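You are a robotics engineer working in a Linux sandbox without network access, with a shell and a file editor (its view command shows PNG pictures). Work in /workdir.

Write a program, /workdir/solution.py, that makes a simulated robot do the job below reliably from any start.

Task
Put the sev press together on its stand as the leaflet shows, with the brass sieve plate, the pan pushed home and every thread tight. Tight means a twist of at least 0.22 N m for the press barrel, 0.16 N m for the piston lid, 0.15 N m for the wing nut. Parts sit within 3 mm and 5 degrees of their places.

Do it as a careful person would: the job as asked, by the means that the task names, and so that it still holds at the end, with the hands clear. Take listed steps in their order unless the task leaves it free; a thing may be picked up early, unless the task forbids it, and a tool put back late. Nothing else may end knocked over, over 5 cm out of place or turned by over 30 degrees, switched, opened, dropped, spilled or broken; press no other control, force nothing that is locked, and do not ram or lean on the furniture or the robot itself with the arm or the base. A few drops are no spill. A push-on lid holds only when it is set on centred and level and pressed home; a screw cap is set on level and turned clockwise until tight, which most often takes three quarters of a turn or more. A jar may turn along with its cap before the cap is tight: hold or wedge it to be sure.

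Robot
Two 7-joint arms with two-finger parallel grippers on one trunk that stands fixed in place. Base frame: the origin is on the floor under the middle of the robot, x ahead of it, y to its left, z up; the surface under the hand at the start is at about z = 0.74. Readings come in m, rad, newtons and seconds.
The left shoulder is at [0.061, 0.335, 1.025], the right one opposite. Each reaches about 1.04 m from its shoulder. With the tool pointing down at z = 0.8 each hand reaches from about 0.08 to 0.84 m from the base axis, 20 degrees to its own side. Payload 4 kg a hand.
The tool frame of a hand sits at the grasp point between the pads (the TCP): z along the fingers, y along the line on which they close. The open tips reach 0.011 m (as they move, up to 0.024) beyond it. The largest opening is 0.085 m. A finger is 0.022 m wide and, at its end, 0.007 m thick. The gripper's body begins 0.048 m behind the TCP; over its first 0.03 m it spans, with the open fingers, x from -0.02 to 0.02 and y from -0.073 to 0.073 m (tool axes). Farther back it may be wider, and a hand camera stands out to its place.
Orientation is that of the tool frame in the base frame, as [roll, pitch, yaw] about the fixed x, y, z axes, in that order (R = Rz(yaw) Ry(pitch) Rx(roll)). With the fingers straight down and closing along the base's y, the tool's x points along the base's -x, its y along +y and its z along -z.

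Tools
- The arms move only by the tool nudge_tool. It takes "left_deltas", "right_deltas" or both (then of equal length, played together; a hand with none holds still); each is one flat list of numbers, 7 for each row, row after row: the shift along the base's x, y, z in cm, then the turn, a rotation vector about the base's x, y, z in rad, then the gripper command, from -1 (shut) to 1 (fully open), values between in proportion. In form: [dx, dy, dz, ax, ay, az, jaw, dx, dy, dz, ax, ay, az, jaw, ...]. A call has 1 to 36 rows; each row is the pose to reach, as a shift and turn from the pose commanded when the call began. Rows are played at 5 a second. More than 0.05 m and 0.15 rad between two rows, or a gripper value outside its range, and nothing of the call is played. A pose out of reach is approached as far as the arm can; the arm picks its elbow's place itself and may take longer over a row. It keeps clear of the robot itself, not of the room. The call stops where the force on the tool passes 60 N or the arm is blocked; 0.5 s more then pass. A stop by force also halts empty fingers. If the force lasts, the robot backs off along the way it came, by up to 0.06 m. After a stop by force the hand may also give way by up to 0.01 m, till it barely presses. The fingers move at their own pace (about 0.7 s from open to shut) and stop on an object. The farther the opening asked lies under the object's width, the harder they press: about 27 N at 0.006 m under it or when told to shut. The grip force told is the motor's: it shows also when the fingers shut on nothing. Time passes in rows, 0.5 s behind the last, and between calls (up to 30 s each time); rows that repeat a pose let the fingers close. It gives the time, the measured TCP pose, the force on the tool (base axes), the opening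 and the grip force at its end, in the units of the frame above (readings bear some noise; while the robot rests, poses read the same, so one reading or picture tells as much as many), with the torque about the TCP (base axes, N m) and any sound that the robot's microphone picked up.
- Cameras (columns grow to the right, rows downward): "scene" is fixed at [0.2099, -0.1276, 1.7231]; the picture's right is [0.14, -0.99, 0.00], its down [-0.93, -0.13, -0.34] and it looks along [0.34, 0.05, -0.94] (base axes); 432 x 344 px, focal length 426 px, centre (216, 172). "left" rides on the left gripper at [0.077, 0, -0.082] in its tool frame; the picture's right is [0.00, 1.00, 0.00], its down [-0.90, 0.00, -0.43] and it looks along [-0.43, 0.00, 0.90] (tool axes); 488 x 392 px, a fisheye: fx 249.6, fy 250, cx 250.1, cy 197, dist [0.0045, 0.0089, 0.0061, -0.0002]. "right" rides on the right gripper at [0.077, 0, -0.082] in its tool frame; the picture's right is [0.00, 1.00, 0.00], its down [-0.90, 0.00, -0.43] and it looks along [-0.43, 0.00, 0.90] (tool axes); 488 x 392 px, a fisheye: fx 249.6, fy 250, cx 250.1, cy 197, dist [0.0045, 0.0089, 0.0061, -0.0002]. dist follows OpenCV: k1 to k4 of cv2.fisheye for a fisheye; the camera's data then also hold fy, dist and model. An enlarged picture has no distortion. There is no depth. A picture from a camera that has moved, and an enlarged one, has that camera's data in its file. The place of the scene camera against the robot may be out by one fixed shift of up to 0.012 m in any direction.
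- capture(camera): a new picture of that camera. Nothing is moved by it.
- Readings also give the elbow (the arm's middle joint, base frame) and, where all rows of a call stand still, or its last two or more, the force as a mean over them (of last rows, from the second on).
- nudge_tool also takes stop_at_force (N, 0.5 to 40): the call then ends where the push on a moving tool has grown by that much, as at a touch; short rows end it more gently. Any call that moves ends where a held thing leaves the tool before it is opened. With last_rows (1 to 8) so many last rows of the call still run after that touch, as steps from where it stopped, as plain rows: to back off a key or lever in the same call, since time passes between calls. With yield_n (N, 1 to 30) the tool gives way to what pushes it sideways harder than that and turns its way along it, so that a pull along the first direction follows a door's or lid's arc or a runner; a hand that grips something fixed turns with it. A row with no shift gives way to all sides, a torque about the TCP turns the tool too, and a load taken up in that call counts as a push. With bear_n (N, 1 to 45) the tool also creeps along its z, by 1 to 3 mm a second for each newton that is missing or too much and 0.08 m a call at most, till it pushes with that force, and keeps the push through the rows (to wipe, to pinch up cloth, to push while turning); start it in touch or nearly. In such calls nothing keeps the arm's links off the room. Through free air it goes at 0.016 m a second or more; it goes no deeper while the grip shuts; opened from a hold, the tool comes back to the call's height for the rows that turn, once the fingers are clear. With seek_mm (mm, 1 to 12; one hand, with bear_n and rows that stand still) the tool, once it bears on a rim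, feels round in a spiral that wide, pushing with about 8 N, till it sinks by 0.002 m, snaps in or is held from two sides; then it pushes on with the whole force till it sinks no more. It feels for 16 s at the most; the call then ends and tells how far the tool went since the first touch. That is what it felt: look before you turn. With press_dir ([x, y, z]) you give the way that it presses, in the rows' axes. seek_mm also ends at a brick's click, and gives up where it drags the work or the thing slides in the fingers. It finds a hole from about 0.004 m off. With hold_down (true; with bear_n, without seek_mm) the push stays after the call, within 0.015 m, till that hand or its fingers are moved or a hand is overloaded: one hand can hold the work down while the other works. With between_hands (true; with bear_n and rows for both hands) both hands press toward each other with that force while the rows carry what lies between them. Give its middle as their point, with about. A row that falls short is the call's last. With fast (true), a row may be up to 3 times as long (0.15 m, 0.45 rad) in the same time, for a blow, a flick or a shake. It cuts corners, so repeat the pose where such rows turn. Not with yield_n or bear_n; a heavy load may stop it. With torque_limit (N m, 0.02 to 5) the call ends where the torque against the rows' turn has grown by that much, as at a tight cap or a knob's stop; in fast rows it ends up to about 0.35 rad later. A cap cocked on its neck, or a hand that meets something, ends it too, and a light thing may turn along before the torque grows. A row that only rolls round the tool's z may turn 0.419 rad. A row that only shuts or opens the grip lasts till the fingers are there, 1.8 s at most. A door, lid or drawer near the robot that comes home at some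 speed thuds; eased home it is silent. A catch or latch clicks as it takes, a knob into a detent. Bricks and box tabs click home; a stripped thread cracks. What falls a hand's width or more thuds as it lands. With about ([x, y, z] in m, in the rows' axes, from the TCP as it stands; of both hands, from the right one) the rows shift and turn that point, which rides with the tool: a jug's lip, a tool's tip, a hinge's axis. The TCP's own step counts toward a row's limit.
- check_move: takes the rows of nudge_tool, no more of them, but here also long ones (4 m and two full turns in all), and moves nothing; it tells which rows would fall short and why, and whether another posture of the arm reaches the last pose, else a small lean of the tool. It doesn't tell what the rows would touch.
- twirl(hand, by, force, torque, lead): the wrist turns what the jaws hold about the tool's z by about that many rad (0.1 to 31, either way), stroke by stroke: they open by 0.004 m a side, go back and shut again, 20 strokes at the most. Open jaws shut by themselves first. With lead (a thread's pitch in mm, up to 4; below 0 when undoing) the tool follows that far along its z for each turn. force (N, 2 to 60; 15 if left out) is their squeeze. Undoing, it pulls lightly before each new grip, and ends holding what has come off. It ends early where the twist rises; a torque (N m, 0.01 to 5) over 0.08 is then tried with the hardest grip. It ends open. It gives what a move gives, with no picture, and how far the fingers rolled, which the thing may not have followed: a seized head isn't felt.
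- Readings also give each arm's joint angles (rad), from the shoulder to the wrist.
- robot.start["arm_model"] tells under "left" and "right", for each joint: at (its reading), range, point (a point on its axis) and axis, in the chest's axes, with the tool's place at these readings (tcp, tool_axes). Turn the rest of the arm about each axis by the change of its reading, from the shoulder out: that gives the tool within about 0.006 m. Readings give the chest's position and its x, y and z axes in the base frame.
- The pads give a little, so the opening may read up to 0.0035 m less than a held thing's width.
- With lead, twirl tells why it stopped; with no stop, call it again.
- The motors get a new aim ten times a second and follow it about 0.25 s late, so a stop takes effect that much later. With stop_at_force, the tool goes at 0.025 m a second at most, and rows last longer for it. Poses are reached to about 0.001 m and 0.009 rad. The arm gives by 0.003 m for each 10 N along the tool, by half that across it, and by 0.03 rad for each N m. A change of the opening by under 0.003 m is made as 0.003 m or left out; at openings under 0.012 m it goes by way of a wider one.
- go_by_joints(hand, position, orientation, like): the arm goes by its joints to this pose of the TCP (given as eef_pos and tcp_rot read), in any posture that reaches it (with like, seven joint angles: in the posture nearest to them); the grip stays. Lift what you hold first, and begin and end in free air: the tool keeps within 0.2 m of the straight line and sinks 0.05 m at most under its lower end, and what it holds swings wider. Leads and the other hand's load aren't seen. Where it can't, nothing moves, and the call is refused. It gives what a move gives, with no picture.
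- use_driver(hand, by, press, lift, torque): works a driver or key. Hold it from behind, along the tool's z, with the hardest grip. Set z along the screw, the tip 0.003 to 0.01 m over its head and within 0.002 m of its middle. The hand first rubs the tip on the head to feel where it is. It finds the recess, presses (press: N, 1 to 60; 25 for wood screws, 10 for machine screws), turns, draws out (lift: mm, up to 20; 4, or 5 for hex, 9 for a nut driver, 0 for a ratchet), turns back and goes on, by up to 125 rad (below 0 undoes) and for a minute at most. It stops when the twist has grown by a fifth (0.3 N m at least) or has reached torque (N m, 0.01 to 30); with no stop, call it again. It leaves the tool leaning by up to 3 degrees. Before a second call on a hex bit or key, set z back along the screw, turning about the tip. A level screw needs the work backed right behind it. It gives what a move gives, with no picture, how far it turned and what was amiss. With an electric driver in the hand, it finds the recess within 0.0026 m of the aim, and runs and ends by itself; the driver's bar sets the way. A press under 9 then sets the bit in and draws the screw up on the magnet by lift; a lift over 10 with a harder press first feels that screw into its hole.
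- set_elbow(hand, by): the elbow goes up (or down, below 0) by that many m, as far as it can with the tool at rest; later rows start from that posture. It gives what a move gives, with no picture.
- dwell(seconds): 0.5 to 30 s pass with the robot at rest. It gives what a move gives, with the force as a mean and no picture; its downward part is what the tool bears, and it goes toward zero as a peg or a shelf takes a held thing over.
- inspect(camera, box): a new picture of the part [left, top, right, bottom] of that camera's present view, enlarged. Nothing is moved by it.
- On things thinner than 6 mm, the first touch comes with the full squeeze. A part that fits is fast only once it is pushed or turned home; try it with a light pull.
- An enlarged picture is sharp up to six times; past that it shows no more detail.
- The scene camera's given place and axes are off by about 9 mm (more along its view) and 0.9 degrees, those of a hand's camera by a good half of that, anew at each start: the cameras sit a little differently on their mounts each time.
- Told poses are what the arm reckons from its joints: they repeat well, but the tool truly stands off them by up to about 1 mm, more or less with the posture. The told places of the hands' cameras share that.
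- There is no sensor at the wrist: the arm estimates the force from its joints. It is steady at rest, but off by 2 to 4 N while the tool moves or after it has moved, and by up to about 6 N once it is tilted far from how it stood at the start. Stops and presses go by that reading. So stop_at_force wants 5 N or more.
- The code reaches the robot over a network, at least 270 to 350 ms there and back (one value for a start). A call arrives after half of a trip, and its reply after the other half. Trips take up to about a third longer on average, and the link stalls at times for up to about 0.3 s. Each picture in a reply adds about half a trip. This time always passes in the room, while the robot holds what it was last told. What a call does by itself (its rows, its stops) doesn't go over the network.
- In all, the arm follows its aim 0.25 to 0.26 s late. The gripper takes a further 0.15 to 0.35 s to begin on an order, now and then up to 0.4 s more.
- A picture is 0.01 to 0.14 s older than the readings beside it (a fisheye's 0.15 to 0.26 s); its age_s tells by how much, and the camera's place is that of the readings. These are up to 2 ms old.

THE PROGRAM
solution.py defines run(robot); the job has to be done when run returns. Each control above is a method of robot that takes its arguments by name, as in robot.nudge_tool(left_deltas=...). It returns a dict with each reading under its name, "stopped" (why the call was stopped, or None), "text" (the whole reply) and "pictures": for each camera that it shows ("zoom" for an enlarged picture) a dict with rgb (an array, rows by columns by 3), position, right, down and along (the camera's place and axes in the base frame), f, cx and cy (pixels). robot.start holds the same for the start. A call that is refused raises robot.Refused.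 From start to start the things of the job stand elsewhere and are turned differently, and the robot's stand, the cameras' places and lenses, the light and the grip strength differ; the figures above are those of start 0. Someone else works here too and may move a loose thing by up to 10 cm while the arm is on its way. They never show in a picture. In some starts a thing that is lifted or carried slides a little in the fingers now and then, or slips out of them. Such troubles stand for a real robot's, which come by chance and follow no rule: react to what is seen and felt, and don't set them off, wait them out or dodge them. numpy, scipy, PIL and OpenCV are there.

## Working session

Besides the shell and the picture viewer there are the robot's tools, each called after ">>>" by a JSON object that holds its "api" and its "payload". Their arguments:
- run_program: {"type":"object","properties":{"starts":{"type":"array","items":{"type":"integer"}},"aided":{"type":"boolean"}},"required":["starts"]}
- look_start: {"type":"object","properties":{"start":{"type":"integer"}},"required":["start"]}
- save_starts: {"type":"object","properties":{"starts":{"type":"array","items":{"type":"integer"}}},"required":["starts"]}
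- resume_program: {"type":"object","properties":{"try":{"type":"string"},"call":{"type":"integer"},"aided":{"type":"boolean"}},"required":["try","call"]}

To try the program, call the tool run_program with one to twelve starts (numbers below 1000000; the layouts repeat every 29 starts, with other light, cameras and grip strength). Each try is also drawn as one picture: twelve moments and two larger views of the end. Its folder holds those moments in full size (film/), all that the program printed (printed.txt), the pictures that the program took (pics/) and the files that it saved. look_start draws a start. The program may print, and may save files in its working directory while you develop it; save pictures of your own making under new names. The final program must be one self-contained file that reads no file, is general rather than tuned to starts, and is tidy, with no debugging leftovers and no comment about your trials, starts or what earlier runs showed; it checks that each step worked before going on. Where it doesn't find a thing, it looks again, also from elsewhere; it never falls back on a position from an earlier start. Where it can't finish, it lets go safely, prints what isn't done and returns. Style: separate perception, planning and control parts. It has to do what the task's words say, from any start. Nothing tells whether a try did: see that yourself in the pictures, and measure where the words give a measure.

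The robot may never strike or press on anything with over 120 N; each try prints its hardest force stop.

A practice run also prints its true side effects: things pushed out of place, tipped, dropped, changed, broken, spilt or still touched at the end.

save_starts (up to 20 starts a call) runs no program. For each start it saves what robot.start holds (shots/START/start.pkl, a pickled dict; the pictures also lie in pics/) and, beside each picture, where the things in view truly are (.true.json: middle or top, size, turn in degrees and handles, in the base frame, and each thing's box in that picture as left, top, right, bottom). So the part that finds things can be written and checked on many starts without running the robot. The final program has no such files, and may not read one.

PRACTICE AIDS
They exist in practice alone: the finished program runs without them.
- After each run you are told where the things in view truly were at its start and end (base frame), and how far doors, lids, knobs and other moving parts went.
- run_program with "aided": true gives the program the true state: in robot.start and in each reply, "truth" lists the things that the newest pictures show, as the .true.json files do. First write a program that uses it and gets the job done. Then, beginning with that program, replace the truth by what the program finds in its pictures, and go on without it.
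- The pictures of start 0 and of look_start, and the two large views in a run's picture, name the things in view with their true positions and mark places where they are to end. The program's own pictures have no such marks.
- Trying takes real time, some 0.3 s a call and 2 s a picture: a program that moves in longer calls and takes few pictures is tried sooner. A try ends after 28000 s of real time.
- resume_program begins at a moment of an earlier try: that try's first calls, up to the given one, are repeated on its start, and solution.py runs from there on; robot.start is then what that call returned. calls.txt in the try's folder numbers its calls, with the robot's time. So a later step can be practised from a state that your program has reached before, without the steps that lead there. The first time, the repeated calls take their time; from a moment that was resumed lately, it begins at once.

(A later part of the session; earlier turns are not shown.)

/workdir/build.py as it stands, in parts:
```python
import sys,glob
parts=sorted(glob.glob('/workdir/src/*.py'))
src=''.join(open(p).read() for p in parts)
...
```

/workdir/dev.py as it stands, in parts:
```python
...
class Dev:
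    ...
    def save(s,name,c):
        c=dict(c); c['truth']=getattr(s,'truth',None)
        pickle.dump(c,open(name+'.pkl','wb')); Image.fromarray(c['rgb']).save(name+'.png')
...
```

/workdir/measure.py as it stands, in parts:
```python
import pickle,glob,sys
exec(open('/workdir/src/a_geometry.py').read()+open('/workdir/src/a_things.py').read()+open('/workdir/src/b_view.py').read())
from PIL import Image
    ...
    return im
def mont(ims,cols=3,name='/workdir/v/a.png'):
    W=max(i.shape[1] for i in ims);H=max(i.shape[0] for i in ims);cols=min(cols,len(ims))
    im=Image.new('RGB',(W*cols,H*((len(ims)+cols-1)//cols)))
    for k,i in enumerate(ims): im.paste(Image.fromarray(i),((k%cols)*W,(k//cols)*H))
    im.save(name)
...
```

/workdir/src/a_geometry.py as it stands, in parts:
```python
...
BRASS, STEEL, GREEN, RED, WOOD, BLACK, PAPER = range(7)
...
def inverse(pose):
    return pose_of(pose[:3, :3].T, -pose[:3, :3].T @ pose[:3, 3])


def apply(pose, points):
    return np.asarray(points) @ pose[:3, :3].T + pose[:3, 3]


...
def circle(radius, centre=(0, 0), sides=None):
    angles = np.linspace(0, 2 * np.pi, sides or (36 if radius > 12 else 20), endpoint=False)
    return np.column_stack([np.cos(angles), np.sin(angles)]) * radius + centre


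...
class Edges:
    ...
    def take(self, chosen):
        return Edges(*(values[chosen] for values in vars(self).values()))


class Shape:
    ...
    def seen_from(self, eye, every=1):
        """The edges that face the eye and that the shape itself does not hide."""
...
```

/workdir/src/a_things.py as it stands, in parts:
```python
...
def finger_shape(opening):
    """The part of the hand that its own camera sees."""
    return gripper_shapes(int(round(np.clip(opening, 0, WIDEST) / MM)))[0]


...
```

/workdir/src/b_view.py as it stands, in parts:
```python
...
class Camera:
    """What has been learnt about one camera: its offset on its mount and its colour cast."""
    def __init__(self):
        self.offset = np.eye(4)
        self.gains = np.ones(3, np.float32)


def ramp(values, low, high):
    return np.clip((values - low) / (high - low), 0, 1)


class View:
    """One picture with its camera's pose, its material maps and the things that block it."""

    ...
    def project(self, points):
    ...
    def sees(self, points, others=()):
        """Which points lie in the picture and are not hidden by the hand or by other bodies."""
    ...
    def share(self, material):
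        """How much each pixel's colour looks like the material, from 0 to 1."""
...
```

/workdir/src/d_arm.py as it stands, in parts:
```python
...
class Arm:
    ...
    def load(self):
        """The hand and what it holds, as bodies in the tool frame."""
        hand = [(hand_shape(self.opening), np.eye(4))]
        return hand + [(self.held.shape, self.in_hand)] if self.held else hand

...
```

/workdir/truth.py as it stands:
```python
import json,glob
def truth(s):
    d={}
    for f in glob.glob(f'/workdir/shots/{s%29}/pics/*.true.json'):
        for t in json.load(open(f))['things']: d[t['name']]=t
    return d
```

>>> {"api": "run_program", "payload": {"starts": [2,6,7,8,13,17,18,19,20,21,23,25], "aided": true}}

```text
start 2: the program ran to its end; ended at 149 s after 81 calls; force stops 0; side effects: none; picture: runs/011_start2/film.png
truly, at the start (base frame, m): press stand middle [0.642, 0.049, 0.777], turned -112.0 degrees; catch pan middle [0.786, 0.332, 0.771], turned -153.0 degrees; lugged cup middle [0.621, 0.334, 0.762], turned 42.0 degrees; brass sieve plate middle [0.706, 0.21, 0.759], turned -90.0 degrees; crank middle [0.614, -0.137, 0.758], turned 154.0 degrees; press barrel middle [0.697, -0.102, 0.775], turned -161.0 degrees; piston lid middle [0.81, -0.252, 0.779], turned -77.0 degrees; wing nut middle [0.622, -0.324, 0.747], turned 25.0 degrees; cup and plate board middle [0.716, 0.27, 0.749], turned -90.0 degrees; steel slot plate middle [0.781, 0.21, 0.759], turned -90.0 degrees
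truly, at the end (base frame, m): press stand middle [0.642, 0.049, 0.777], turned -112.0 degrees; catch pan middle [0.786, 0.332, 0.771], turned -153.0 degrees; lugged cup middle [0.621, 0.334, 0.762], turned 42.0 degrees; brass sieve plate middle [0.706, 0.21, 0.759], turned -90.0 degrees; crank middle [0.614, -0.137, 0.758], turned 154.0 degrees; press barrel middle [0.697, -0.102, 0.775], turned -161.0 degrees; piston lid middle [0.81, -0.252, 0.779], turned -77.0 degrees; wing nut middle [0.622, -0.324, 0.747], turned 25.0 degrees; cup and plate board middle [0.716, 0.27, 0.749], turned -90.0 degrees
clock 148.8

start 6: the program ran to its end; ended at 147 s after 83 calls; force stops 0; side effects: none; picture: runs/011_start6/film.png
truly, at the start (base frame, m): press stand middle [0.561, 0.063, 0.777], turned 81.0 degrees; catch pan middle [0.66, 0.329, 0.771], turned -92.0 degrees; lugged cup middle [0.514, 0.272, 0.762], turned 56.0 degrees; brass sieve plate middle [0.602, 0.216, 0.759], turned -92.0 degrees; crank middle [0.534, -0.15, 0.774], turned 158.0 degrees; press barrel middle [0.674, -0.08, 0.775], turned -18.0 degrees; piston lid middle [0.653, -0.228, 0.79], turned -93.0 degrees; wing nut middle [0.499, -0.26, 0.749], turned 162.0 degrees; barrel board middle [0.611, -0.176, 0.748], turned -93.0 degrees; cup and plate board middle [0.614, 0.276, 0.749], turned -92.0 degrees; steel slot plate middle [0.676, 0.213, 0.759], turned -92.0 degrees; press leaflet middle [0.884, -0.028, 0.873], turned -94.0 degrees
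truly, at the end (base frame, m): press stand middle [0.561, 0.063, 0.777], turned 81.0 degrees; catch pan middle [0.66, 0.329, 0.771], turned -92.0 degrees; lugged cup middle [0.514, 0.272, 0.762], turned 56.0 degrees; brass sieve plate middle [0.602, 0.216, 0.759], turned -92.0 degrees; crank middle [0.534, -0.15, 0.774], turned 158.0 degrees; press barrel middle [0.674, -0.08, 0.775], turned -18.0 degrees; piston lid middle [0.653, -0.228, 0.79], turned -93.0 degrees; wing nut middle [0.499, -0.26, 0.749], turned 162.0 degrees; cup and plate board middle [0.614, 0.276, 0.749], turned -92.0 degrees; barrel board middle [0.611, -0.176, 0.748], turned -93.0 degrees; steel slot plate middle [0.676, 0.213, 0.759], turned -92.0 degrees
clock 146.9

start 7: the program ran to its end; ended at 157 s after 82 calls; force stops 0; side effects: none; picture: runs/011_start7/film.png
truly, at the start (base frame, m): press stand middle [0.697, -0.066, 0.777], turned -14.0 degrees; catch pan middle [0.719, 0.216, 0.771], turned -121.0 degrees; lugged cup middle [0.597, 0.219, 0.762], turned -93.0 degrees; brass sieve plate middle [0.65, 0.116, 0.759], turned -93.0 degrees; crank middle [0.555, -0.263, 0.77], turned -164.0 degrees; press barrel middle [0.662, -0.209, 0.775], turned -149.0 degrees; piston lid middle [0.744, -0.326, 0.779], turned -7.0 degrees; wing nut middle [0.63, -0.361, 0.757], turned -73.0 degrees; barrel board middle [0.656, -0.28, 0.748], turned -90.0 degrees; cup and plate board middle [0.663, 0.175, 0.749], turned -93.0 degrees; steel slot plate middle [0.725, 0.112, 0.759], turned -93.0 degrees
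truly, at the end (base frame, m): press stand middle [0.697, -0.066, 0.777], turned -14.0 degrees; catch pan middle [0.719, 0.216, 0.771], turned -121.0 degrees; lugged cup middle [0.597, 0.219, 0.762], turned -93.0 degrees; brass sieve plate middle [0.65, 0.116, 0.759], turned -93.0 degrees; crank middle [0.555, -0.263, 0.77], turned -164.0 degrees; press barrel middle [0.662, -0.209, 0.775], turned -149.0 degrees; piston lid middle [0.744, -0.326, 0.779], turned -7.0 degrees; wing nut middle [0.63, -0.361, 0.757], turned -73.0 degrees; barrel board middle [0.656, -0.28, 0.748], turned -90.0 degrees; cup and plate board middle [0.663, 0.175, 0.749], turned -93.0 degrees
clock 157.1

start 8: the program ran to its end; ended at 148 s after 82 calls; force stops 0; side effects: none; picture: runs/011_start8/film.png
truly, at the start (base frame, m): press stand middle [0.612, -0.074, 0.777], turned -76.0 degrees; catch pan middle [0.709, 0.225, 0.771], turned -90.0 degrees; lugged cup middle [0.556, 0.07, 0.759], turned -23.0 degrees; brass sieve plate middle [0.656, 0.11, 0.759], turned -90.0 degrees; crank middle [0.598, -0.271, 0.776], turned 151.0 degrees; press barrel middle [0.706, -0.224, 0.775], turned 108.0 degrees; piston lid middle [0.689, -0.322, 0.779], turned 95.0 degrees; wing nut middle [0.654, -0.429, 0.747], turned 146.0 degrees; barrel board middle [0.652, -0.289, 0.748], turned -93.0 degrees; cup and plate board middle [0.666, 0.17, 0.749], turned -90.0 degrees; steel slot plate middle [0.731, 0.11, 0.759], turned -90.0 degrees
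truly, at the end (base frame, m): press stand middle [0.612, -0.074, 0.777], turned -76.0 degrees; catch pan middle [0.709, 0.225, 0.771], turned -90.0 degrees; lugged cup middle [0.556, 0.07, 0.759], turned -23.0 degrees; brass sieve plate middle [0.656, 0.11, 0.759], turned -90.0 degrees; crank middle [0.598, -0.271, 0.776], turned 151.0 degrees; press barrel middle [0.706, -0.224, 0.775], turned 108.0 degrees; piston lid middle [0.689, -0.322, 0.779], turned 95.0 degrees; wing nut middle [0.654, -0.429, 0.747], turned 146.0 degrees; barrel board middle [0.652, -0.289, 0.748], turned -93.0 degrees
clock 147.3

start 13: the program ran to its end; ended at 156 s after 86 calls; force stops 0; side effects: none; picture: runs/011_start13/film.png
truly, at the start (base frame, m): press stand middle [0.625, 0.042, 0.777], turned -113.0 degrees; catch pan middle [0.679, 0.331, 0.771], turned -151.0 degrees; lugged cup middle [0.555, 0.331, 0.762], turned -34.0 degrees; brass sieve plate middle [0.605, 0.215, 0.759], turned -87.0 degrees; crank middle [0.572, -0.298, 0.759], turned -3.0 degrees; press barrel middle [0.651, -0.13, 0.787], turned -90.0 degrees; piston lid middle [0.674, -0.218, 0.779], turned -177.0 degrees; wing nut middle [0.473, -0.139, 0.747], turned 151.0 degrees; cup and plate board middle [0.612, 0.276, 0.749], turned -87.0 degrees; barrel board middle [0.606, -0.18, 0.748], turned -90.0 degrees; steel slot plate middle [0.68, 0.219, 0.759], turned -87.0 degrees
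truly, at the end (base frame, m): press stand middle [0.625, 0.042, 0.777], turned -113.0 degrees; catch pan middle [0.679, 0.331, 0.771], turned -151.0 degrees; lugged cup middle [0.555, 0.331, 0.762], turned -34.0 degrees; brass sieve plate middle [0.605, 0.215, 0.759], turned -87.0 degrees; crank middle [0.572, -0.298, 0.759], turned -3.0 degrees; press barrel middle [0.651, -0.13, 0.787], turned -90.0 degrees; piston lid middle [0.674, -0.218, 0.779], turned -177.0 degrees; wing nut middle [0.473, -0.139, 0.747], turned 151.0 degrees; cup and plate board middle [0.612, 0.276, 0.749], turned -87.0 degrees; barrel board middle [0.606, -0.18, 0.748], turned -90.0 degrees; steel slot plate middle [0.68, 0.219, 0.759], turned -87.0 degrees
clock 155.8

start 17: the program ran to its end; ended at 145 s after 82 calls; force stops 0; side effects: none; picture: runs/011_start17/film.png
truly, at the start (base frame, m): press stand middle [0.703, 0.045, 0.777], turned 100.0 degrees; catch pan middle [0.797, 0.322, 0.771], turned -88.0 degrees; lugged cup middle [0.661, 0.305, 0.762], turned -11.0 degrees; brass sieve plate middle [0.748, 0.205, 0.759], turned -88.0 degrees; crank middle [0.676, -0.298, 0.759], turned 158.0 degrees; press barrel middle [0.847, -0.158, 0.775], turned -101.0 degrees; piston lid middle [0.782, -0.28, 0.769], turned 93.0 degrees; wing nut middle [0.708, -0.205, 0.757], turned 171.0 degrees; barrel board middle [0.756, -0.18, 0.748], turned -90.0 degrees
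truly, at the end (base frame, m): press stand middle [0.703, 0.045, 0.777], turned 100.0 degrees; catch pan middle [0.797, 0.322, 0.771], turned -88.0 degrees; lugged cup middle [0.661, 0.305, 0.762], turned -11.0 degrees; brass sieve plate middle [0.748, 0.205, 0.759], turned -88.0 degrees; crank middle [0.676, -0.298, 0.759], turned 158.0 degrees; press barrel middle [0.847, -0.158, 0.775], turned -101.0 degrees; piston lid middle [0.782, -0.28, 0.769], turned 93.0 degrees; wing nut middle [0.708, -0.205, 0.757], turned 171.0 degrees
clock 145.0

start 18: the program ran to its end; ended at 155 s after 86 calls; force stops 0; side effects: none; picture: runs/011_start18/film.png
truly, at the start (base frame, m): press stand middle [0.65, -0.065, 0.777], turned -22.0 degrees; catch pan middle [0.661, 0.228, 0.771], turned -90.0 degrees; lugged cup middle [0.533, 0.2, 0.762], turned 18.0 degrees; brass sieve plate middle [0.607, 0.114, 0.759], turned -90.0 degrees; crank middle [0.5, -0.236, 0.768], turned -17.0 degrees; press barrel middle [0.65, -0.303, 0.775], turned -170.0 degrees; piston lid middle [0.671, -0.375, 0.779], turned 23.0 degrees; wing nut middle [0.58, -0.424, 0.747], turned 144.0 degrees; cup and plate board middle [0.617, 0.174, 0.749], turned -90.0 degrees; steel slot plate middle [0.682, 0.113, 0.759], turned -90.0 degrees; barrel board middle [0.606, -0.28, 0.748], turned -90.0 degrees; press leaflet middle [0.888, -0.03, 0.873], turned -91.0 degrees
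truly, at the end (base frame, m): press stand middle [0.65, -0.065, 0.777], turned -22.0 degrees; catch pan middle [0.661, 0.228, 0.771], turned -90.0 degrees; lugged cup middle [0.533, 0.2, 0.762], turned 18.0 degrees; brass sieve plate middle [0.607, 0.114, 0.759], turned -90.0 degrees; crank middle [0.5, -0.236, 0.768], turned -17.0 degrees; press barrel middle [0.65, -0.303, 0.775], turned -170.0 degrees; piston lid middle [0.671, -0.375, 0.779], turned 23.0 degrees; wing nut middle [0.58, -0.424, 0.747], turned 144.0 degrees; barrel board middle [0.606, -0.28, 0.748], turned -90.0 degrees; cup and plate board middle [0.617, 0.174, 0.749], turned -90.0 degrees
clock 154.5

start 19: the program ran to its end; ended at 159 s after 84 calls; force stops 0; side effects: none; picture: runs/011_start19/film.png
truly, at the start (base frame, m): press stand middle [0.69, -0.108, 0.777], turned 8.0 degrees; catch pan middle [0.735, 0.183, 0.771], turned -102.0 degrees; lugged cup middle [0.572, 0.109, 0.762], turned 59.0 degrees; brass sieve plate middle [0.659, 0.082, 0.759], turned -102.0 degrees; crank middle [0.543, -0.436, 0.759], turned -60.0 degrees; press barrel middle [0.769, -0.299, 0.773], turned -23.0 degrees; piston lid middle [0.757, -0.412, 0.769], turned -172.0 degrees; wing nut middle [0.631, -0.435, 0.749], turned 156.0 degrees; steel slot plate middle [0.733, 0.066, 0.759], turned -102.0 degrees; cup and plate board middle [0.682, 0.138, 0.749], turned -102.0 degrees; barrel board middle [0.656, -0.33, 0.748], turned -90.0 degrees
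truly, at the end (base frame, m): press stand middle [0.69, -0.108, 0.777], turned 8.0 degrees; catch pan middle [0.735, 0.183, 0.771], turned -102.0 degrees; lugged cup middle [0.572, 0.109, 0.762], turned 59.0 degrees; brass sieve plate middle [0.659, 0.082, 0.759], turned -102.0 degrees; crank middle [0.543, -0.436, 0.759], turned -60.0 degrees; press barrel middle [0.769, -0.299, 0.773], turned -23.0 degrees; piston lid middle [0.757, -0.412, 0.769], turned -172.0 degrees; wing nut middle [0.631, -0.435, 0.749], turned 156.0 degrees; barrel board middle [0.656, -0.33, 0.748], turned -90.0 degrees
clock 158.8

start 20: the program ran to its end; ended at 156 s after 87 calls; force stops 0; side effects: none; picture: runs/011_start20/film.png
truly, at the start (base frame, m): press stand middle [0.62, 0.088, 0.777], turned -21.0 degrees; catch pan middle [0.757, 0.375, 0.771], turned -91.0 degrees; lugged cup middle [0.63, 0.355, 0.762], turned 18.0 degrees; brass sieve plate middle [0.701, 0.261, 0.759], turned -91.0 degrees; crank middle [0.6, -0.207, 0.756], turned 169.0 degrees; press barrel middle [0.795, -0.097, 0.775], turned -46.0 degrees; piston lid middle [0.752, -0.218, 0.779], turned 169.0 degrees; wing nut middle [0.634, -0.243, 0.747], turned -29.0 degrees; barrel board middle [0.706, -0.13, 0.748], turned -90.0 degrees
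truly, at the end (base frame, m): press stand middle [0.62, 0.088, 0.777], turned -21.0 degrees; catch pan middle [0.757, 0.375, 0.771], turned -91.0 degrees; lugged cup middle [0.63, 0.355, 0.762], turned 18.0 degrees; brass sieve plate middle [0.701, 0.261, 0.759], turned -91.0 degrees; crank middle [0.6, -0.207, 0.756], turned 169.0 degrees; press barrel middle [0.795, -0.097, 0.775], turned -46.0 degrees; piston lid middle [0.752, -0.218, 0.779], turned 169.0 degrees; wing nut middle [0.634, -0.243, 0.747], turned -29.0 degrees; cup and plate board middle [0.712, 0.32, 0.749], turned -91.0 degrees
clock 156.0

start 21: the program ran to its end; ended at 147 s after 79 calls; force stops 0; side effects: none; picture: runs/011_start21/film.png
truly, at the start (base frame, m): press stand middle [0.712, -0.082, 0.777], turned 1.0 degrees; catch pan middle [0.759, 0.225, 0.771], turned -90.0 degrees; lugged cup middle [0.605, 0.073, 0.76], turned 123.0 degrees; brass sieve plate middle [0.706, 0.11, 0.759], turned -90.0 degrees; crank middle [0.718, -0.352, 0.769], turned -84.0 degrees; press barrel middle [0.724, -0.212, 0.775], turned -121.0 degrees; piston lid middle [0.796, -0.304, 0.779], turned -94.0 degrees; wing nut middle [0.637, -0.421, 0.747], turned -103.0 degrees; barrel board middle [0.706, -0.28, 0.748], turned -90.0 degrees
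truly, at the end (base frame, m): press stand middle [0.712, -0.082, 0.777], turned 1.0 degrees; catch pan middle [0.759, 0.225, 0.771], turned -90.0 degrees; lugged cup middle [0.605, 0.073, 0.76], turned 123.0 degrees; brass sieve plate middle [0.706, 0.11, 0.759], turned -90.0 degrees; crank middle [0.718, -0.352, 0.769], turned -84.0 degrees; press barrel middle [0.724, -0.212, 0.775], turned -121.0 degrees; piston lid middle [0.796, -0.304, 0.779], turned -94.0 degrees; wing nut middle [0.637, -0.421, 0.747], turned -103.0 degrees; barrel board middle [0.706, -0.28, 0.748], turned -90.0 degrees
clock 146.7

start 23: the program ran to its end; ended at 155 s after 85 calls; force stops 0; side effects: none; picture: runs/011_start23/film.png
truly, at the start (base frame, m): press stand middle [0.554, -0.017, 0.777], turned -96.0 degrees; catch pan middle [0.707, 0.273, 0.771], turned -116.0 degrees; lugged cup middle [0.596, 0.271, 0.762], turned -91.0 degrees; brass sieve plate middle [0.653, 0.171, 0.759], turned -91.0 degrees; crank middle [0.553, -0.353, 0.766], turned -135.0 degrees; press barrel middle [0.643, -0.097, 0.765], turned -30.0 degrees; piston lid middle [0.845, -0.2, 0.759], turned -114.0 degrees; wing nut middle [0.542, -0.178, 0.752], turned 9.0 degrees; barrel board middle [0.654, -0.239, 0.748], turned -91.0 degrees; cup and plate board middle [0.664, 0.231, 0.749], turned -91.0 degrees; steel slot plate middle [0.728, 0.17, 0.759], turned -91.0 degrees
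truly, at the end (base frame, m): press stand middle [0.554, -0.017, 0.777], turned -96.0 degrees; catch pan middle [0.707, 0.273, 0.771], turned -116.0 degrees; lugged cup middle [0.596, 0.271, 0.762], turned -91.0 degrees; brass sieve plate middle [0.653, 0.171, 0.759], turned -91.0 degrees; crank middle [0.553, -0.353, 0.766], turned -135.0 degrees; press barrel middle [0.643, -0.097, 0.765], turned -30.0 degrees; piston lid middle [0.845, -0.2, 0.759], turned -114.0 degrees; wing nut middle [0.542, -0.178, 0.752], turned 9.0 degrees; barrel board middle [0.654, -0.239, 0.748], turned -91.0 degrees; cup and plate board middle [0.664, 0.231, 0.749], turned -91.0 degrees
clock 155.2

start 25: the program ran to its end; ended at 145 s after 81 calls; force stops 0; side effects: none; picture: runs/011_start25/film.png
truly, at the start (base frame, m): press stand middle [0.682, -0.067, 0.777], turned -83.0 degrees; catch pan middle [0.781, 0.219, 0.771], turned -24.0 degrees; lugged cup middle [0.664, 0.2, 0.762], turned -73.0 degrees; brass sieve plate middle [0.71, 0.109, 0.759], turned -91.0 degrees; crank middle [0.641, -0.272, 0.777], turned -51.0 degrees; press barrel middle [0.803, -0.209, 0.775], turned 116.0 degrees; piston lid middle [0.737, -0.302, 0.779], turned -120.0 degrees; wing nut middle [0.643, -0.431, 0.747], turned -158.0 degrees; barrel board middle [0.706, -0.28, 0.748], turned -90.0 degrees; cup and plate board middle [0.722, 0.169, 0.749], turned -91.0 degrees
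truly, at the end (base frame, m): press stand middle [0.682, -0.067, 0.777], turned -83.0 degrees; catch pan middle [0.781, 0.219, 0.771], turned -24.0 degrees; lugged cup middle [0.664, 0.2, 0.762], turned -73.0 degrees; brass sieve plate middle [0.71, 0.109, 0.759], turned -91.0 degrees; crank middle [0.641, -0.272, 0.777], turned -51.0 degrees; press barrel middle [0.803, -0.209, 0.775], turned 116.0 degrees; piston lid middle [0.737, -0.302, 0.779], turned -120.0 degrees; wing nut middle [0.643, -0.431, 0.747], turned -158.0 degrees; barrel board middle [0.706, -0.28, 0.748], turned -90.0 degrees
clock 144.7
```

```bash
cd /workdir && mkdir -p data && for d in runs/01[01]_start*; do s=${d##*start}; cp $d/data.pkl data/$s.pkl; done; cat > lib.py <<'E'
import pickle,glob,sys,time
exec(''.join(open(p).read() for p in sorted(glob.glob('/workdir/src/*.py'))))
from PIL import Image
def overlay(view,items,sc=1.5,text=None):
    im=cv2.resize(view.raw,None,fx=sc,fy=sc,interpolation=cv2.INTER_CUBIC)
    for k,(shape,pose) in enumerate(items):
        e=shape.seen_from(apply(inverse(pose),view.eye))
        e=e.take(view.sees(apply(pose,e.points),items[:k]+items[k+1:]))
        for u,o,c in zip((view.project(apply(pose,e.points))+0.5)*sc-0.5,e.outline,e.contour):
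            cv2.circle(im,(int(u[0]*16),int(u[1]*16)),12,(255,0,255) if o else (0,200,255) if c else (255,60,0),-1,cv2.LINE_AA,4)
    if text: cv2.putText(im,text,(3,14),0,0.45,(255,255,255),3);cv2.putText(im,text,(3,14),0,0.45,(0,0,0),1)
    return im
def mont(ims,cols=3,name='/workdir/v/a.png'):
    W=max(i.shape[1] for i in ims);H=max(i.shape[0] for i in ims);cols=min(cols,len(ims))
    im=Image.new('RGB',(W*cols,H*((len(ims)+cols-1)//cols)))
    for k,i in enumerate(ims): im.paste(Image.fromarray(i),((k%cols)*W,(k//cols)*H))
    im.save(name)
def data(s): return pickle.load(open(f'/workdir/data/{s}.pkl','rb'))
STARTS=sorted(int(f.split('/')[-1][:-4]) for f in glob.glob('/workdir/data/[0-9]*.pkl'))
def mk(e,cams): return View(e['pic'],cams[e['side']],[(finger_shape(e['opening']),e['tool'])])
E
python3 - <<'E'
from lib import *
ims=[]
for s in (4,17,25):
    ims+=[e['pic']['rgb'] for e in data(s)['views'] if e['tag']=='survey']
mont(ims,4)
E
```

```text
(no output)
```

View /workdir/v/a.png

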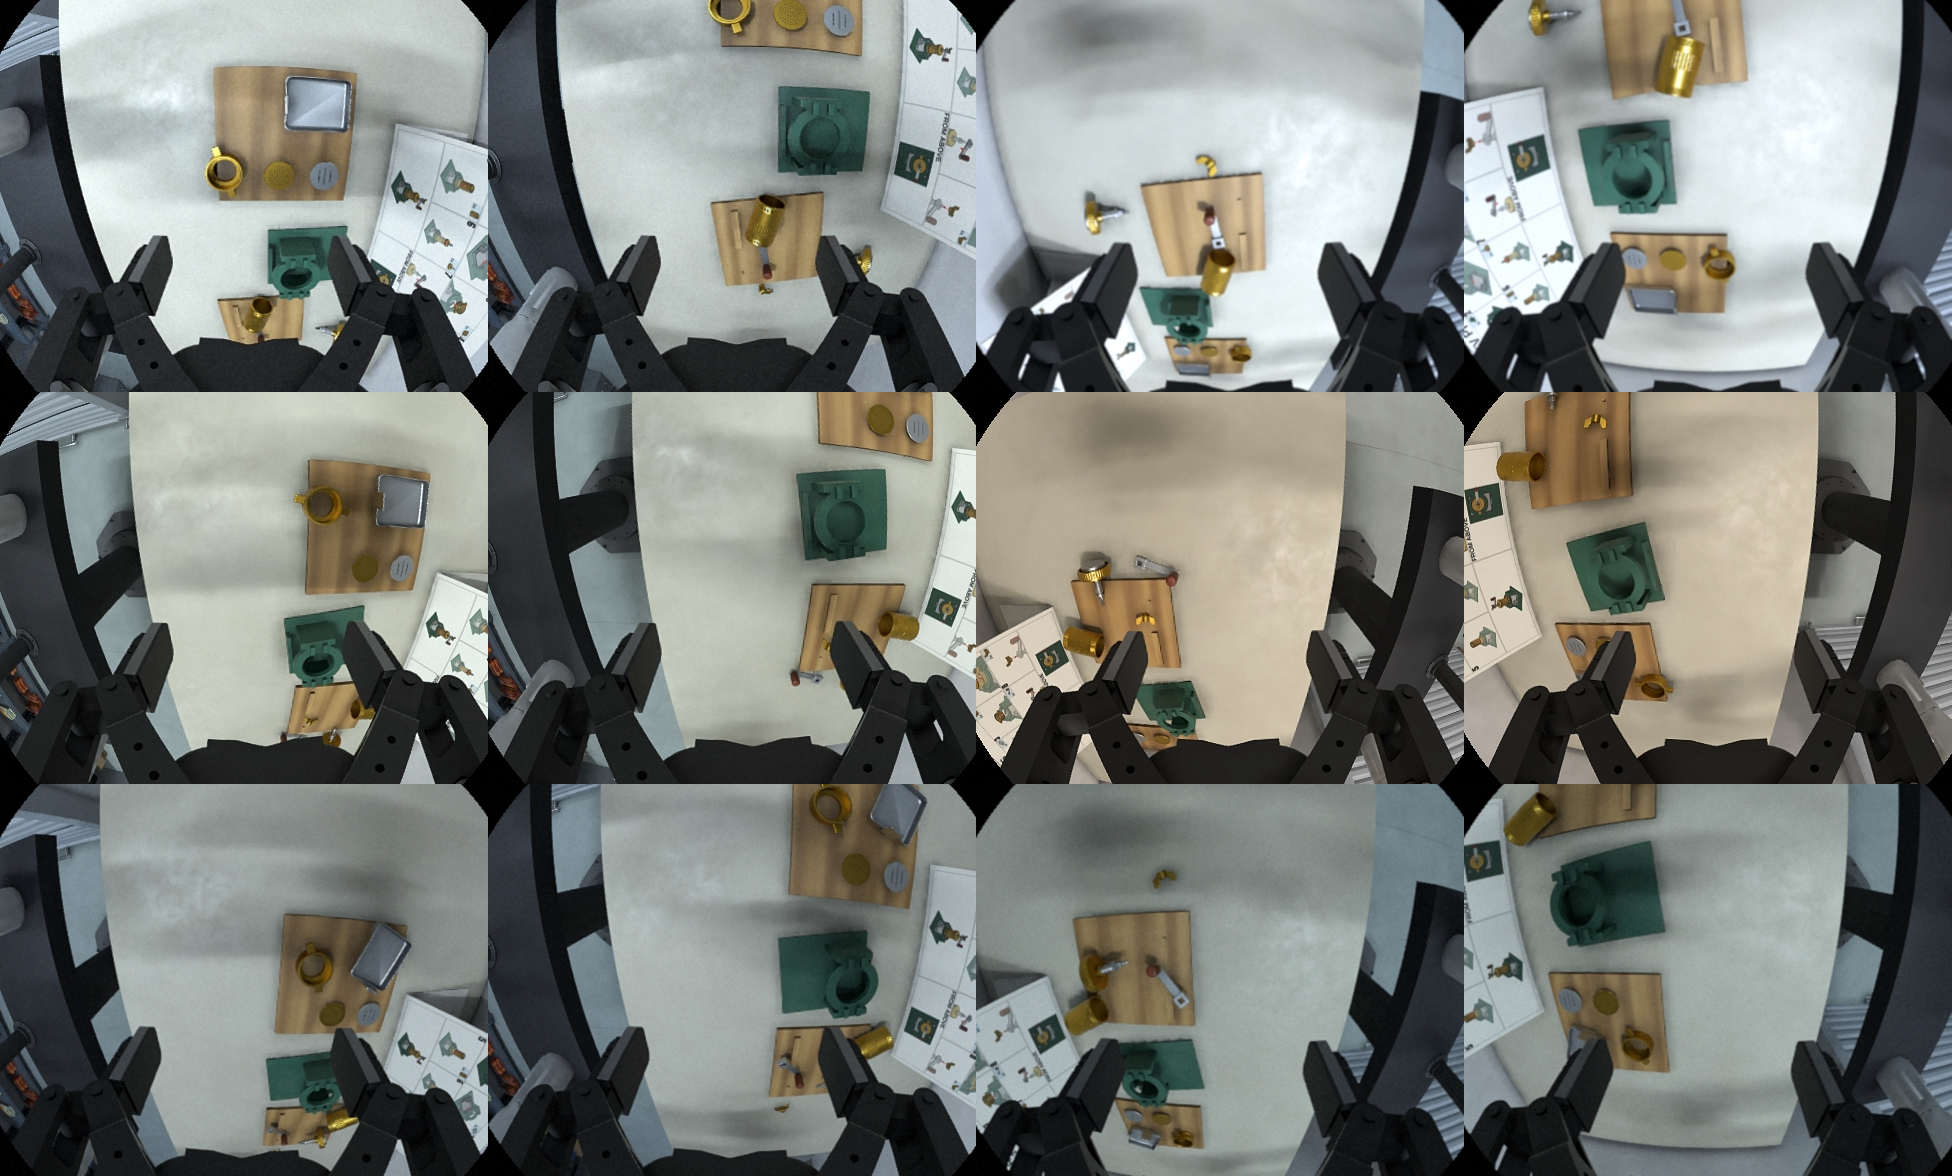

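```bash
cd /workdir && python3 - <<'E'
t=open('src/b_view.py').read()
t=t.replace('''        self.gains = np.ones(3, np.float32)
''','''        self.gains = np.ones(3, np.float32)

    def balance(self, rgb):
        """Takes the pale table top, which fills most of the picture, as grey."""
        pixels = cv2.blur(rgb, (5, 5))[::3, ::3].reshape(-1, 3).astype(np.float32) + 1
        pixels = pixels[pixels.min(axis=1) > np.percentile(pixels.min(axis=1), 60)]
        tint = np.median(pixels / pixels.mean(axis=1, keepdims=True), axis=0)
        self.gains = (1 / tint).astype(np.float32)
''')
open('src/b_view.py','w').write(t)
E
cat >> lib.py <<'E'
def cams_for(d):
    cams={s:Camera() for s in('left','right')}
    for s in cams: cams[s].balance([e for e in d['views'] if e['tag']=='survey' and e['side']==s][0]['pic']['rgb'])
    return cams
def shares(v):
    im=np.zeros(v.rgb.shape,np.float32)
    for m,c in ((BRASS,(1,1,0)),(GREEN,(0,1,0)),(RED,(1,0,0)),(WOOD,(.2,.2,.9)),(STEEL,(.3,.3,.3))): im+=v.share(m)[...,None]*np.float32(c)
    return (np.clip(im,0,1)*255).astype(np.uint8)
E
python3 - <<'E'
from lib import *
from truth import truth
print([v for k,v in truth(4).items() if 'leaf' in k])
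ims=[]
for s,tags in ((4,['piston lid','catch pan']),(17,['crank','press barrel']),(25,['wing nut','lugged cup']),(19,['press barrel','crank']),(23,['wing nut','brass sieve plate'])):
    d=data(s); cams=cams_for(d); print(s,[c.gains.round(2) for c in cams.values()])
    for t in tags+['survey']:
        e=[e for e in d['views'] if e['tag']==t][-2]; v=mk(e,cams)
        ims+=[cv2.resize(i,(300,300)) for i in (v.raw,shares(v))]
mont(ims,6)
E
```

```text
[{'name': 'press leaflet', 'centre': [0.907, 0.095, 0.873], 'size': [0.42, 0.193, 0.265], 'yaw': -90.0, 'tilt': 0, 'foot_top_z': [0.74, 1.005], 'box': [75, 272, 327, 423]}]
4 [array([1.03, 0.98, 0.99], dtype=float32), array([1.03, 0.99, 0.98], dtype=float32)]
17 [array([1.  , 0.97, 1.04], dtype=float32), array([0.92, 0.98, 1.11], dtype=float32)]
25 [array([1.03, 0.98, 0.99], dtype=float32), array([1.03, 0.97, 1.  ], dtype=float32)]
19 [array([1.02, 0.98, 1.  ], dtype=float32), array([1.01, 0.97, 1.02], dtype=float32)]
23 [array([0.96, 0.99, 1.06], dtype=float32), array([0.95, 0.98, 1.08], dtype=float32)]
```

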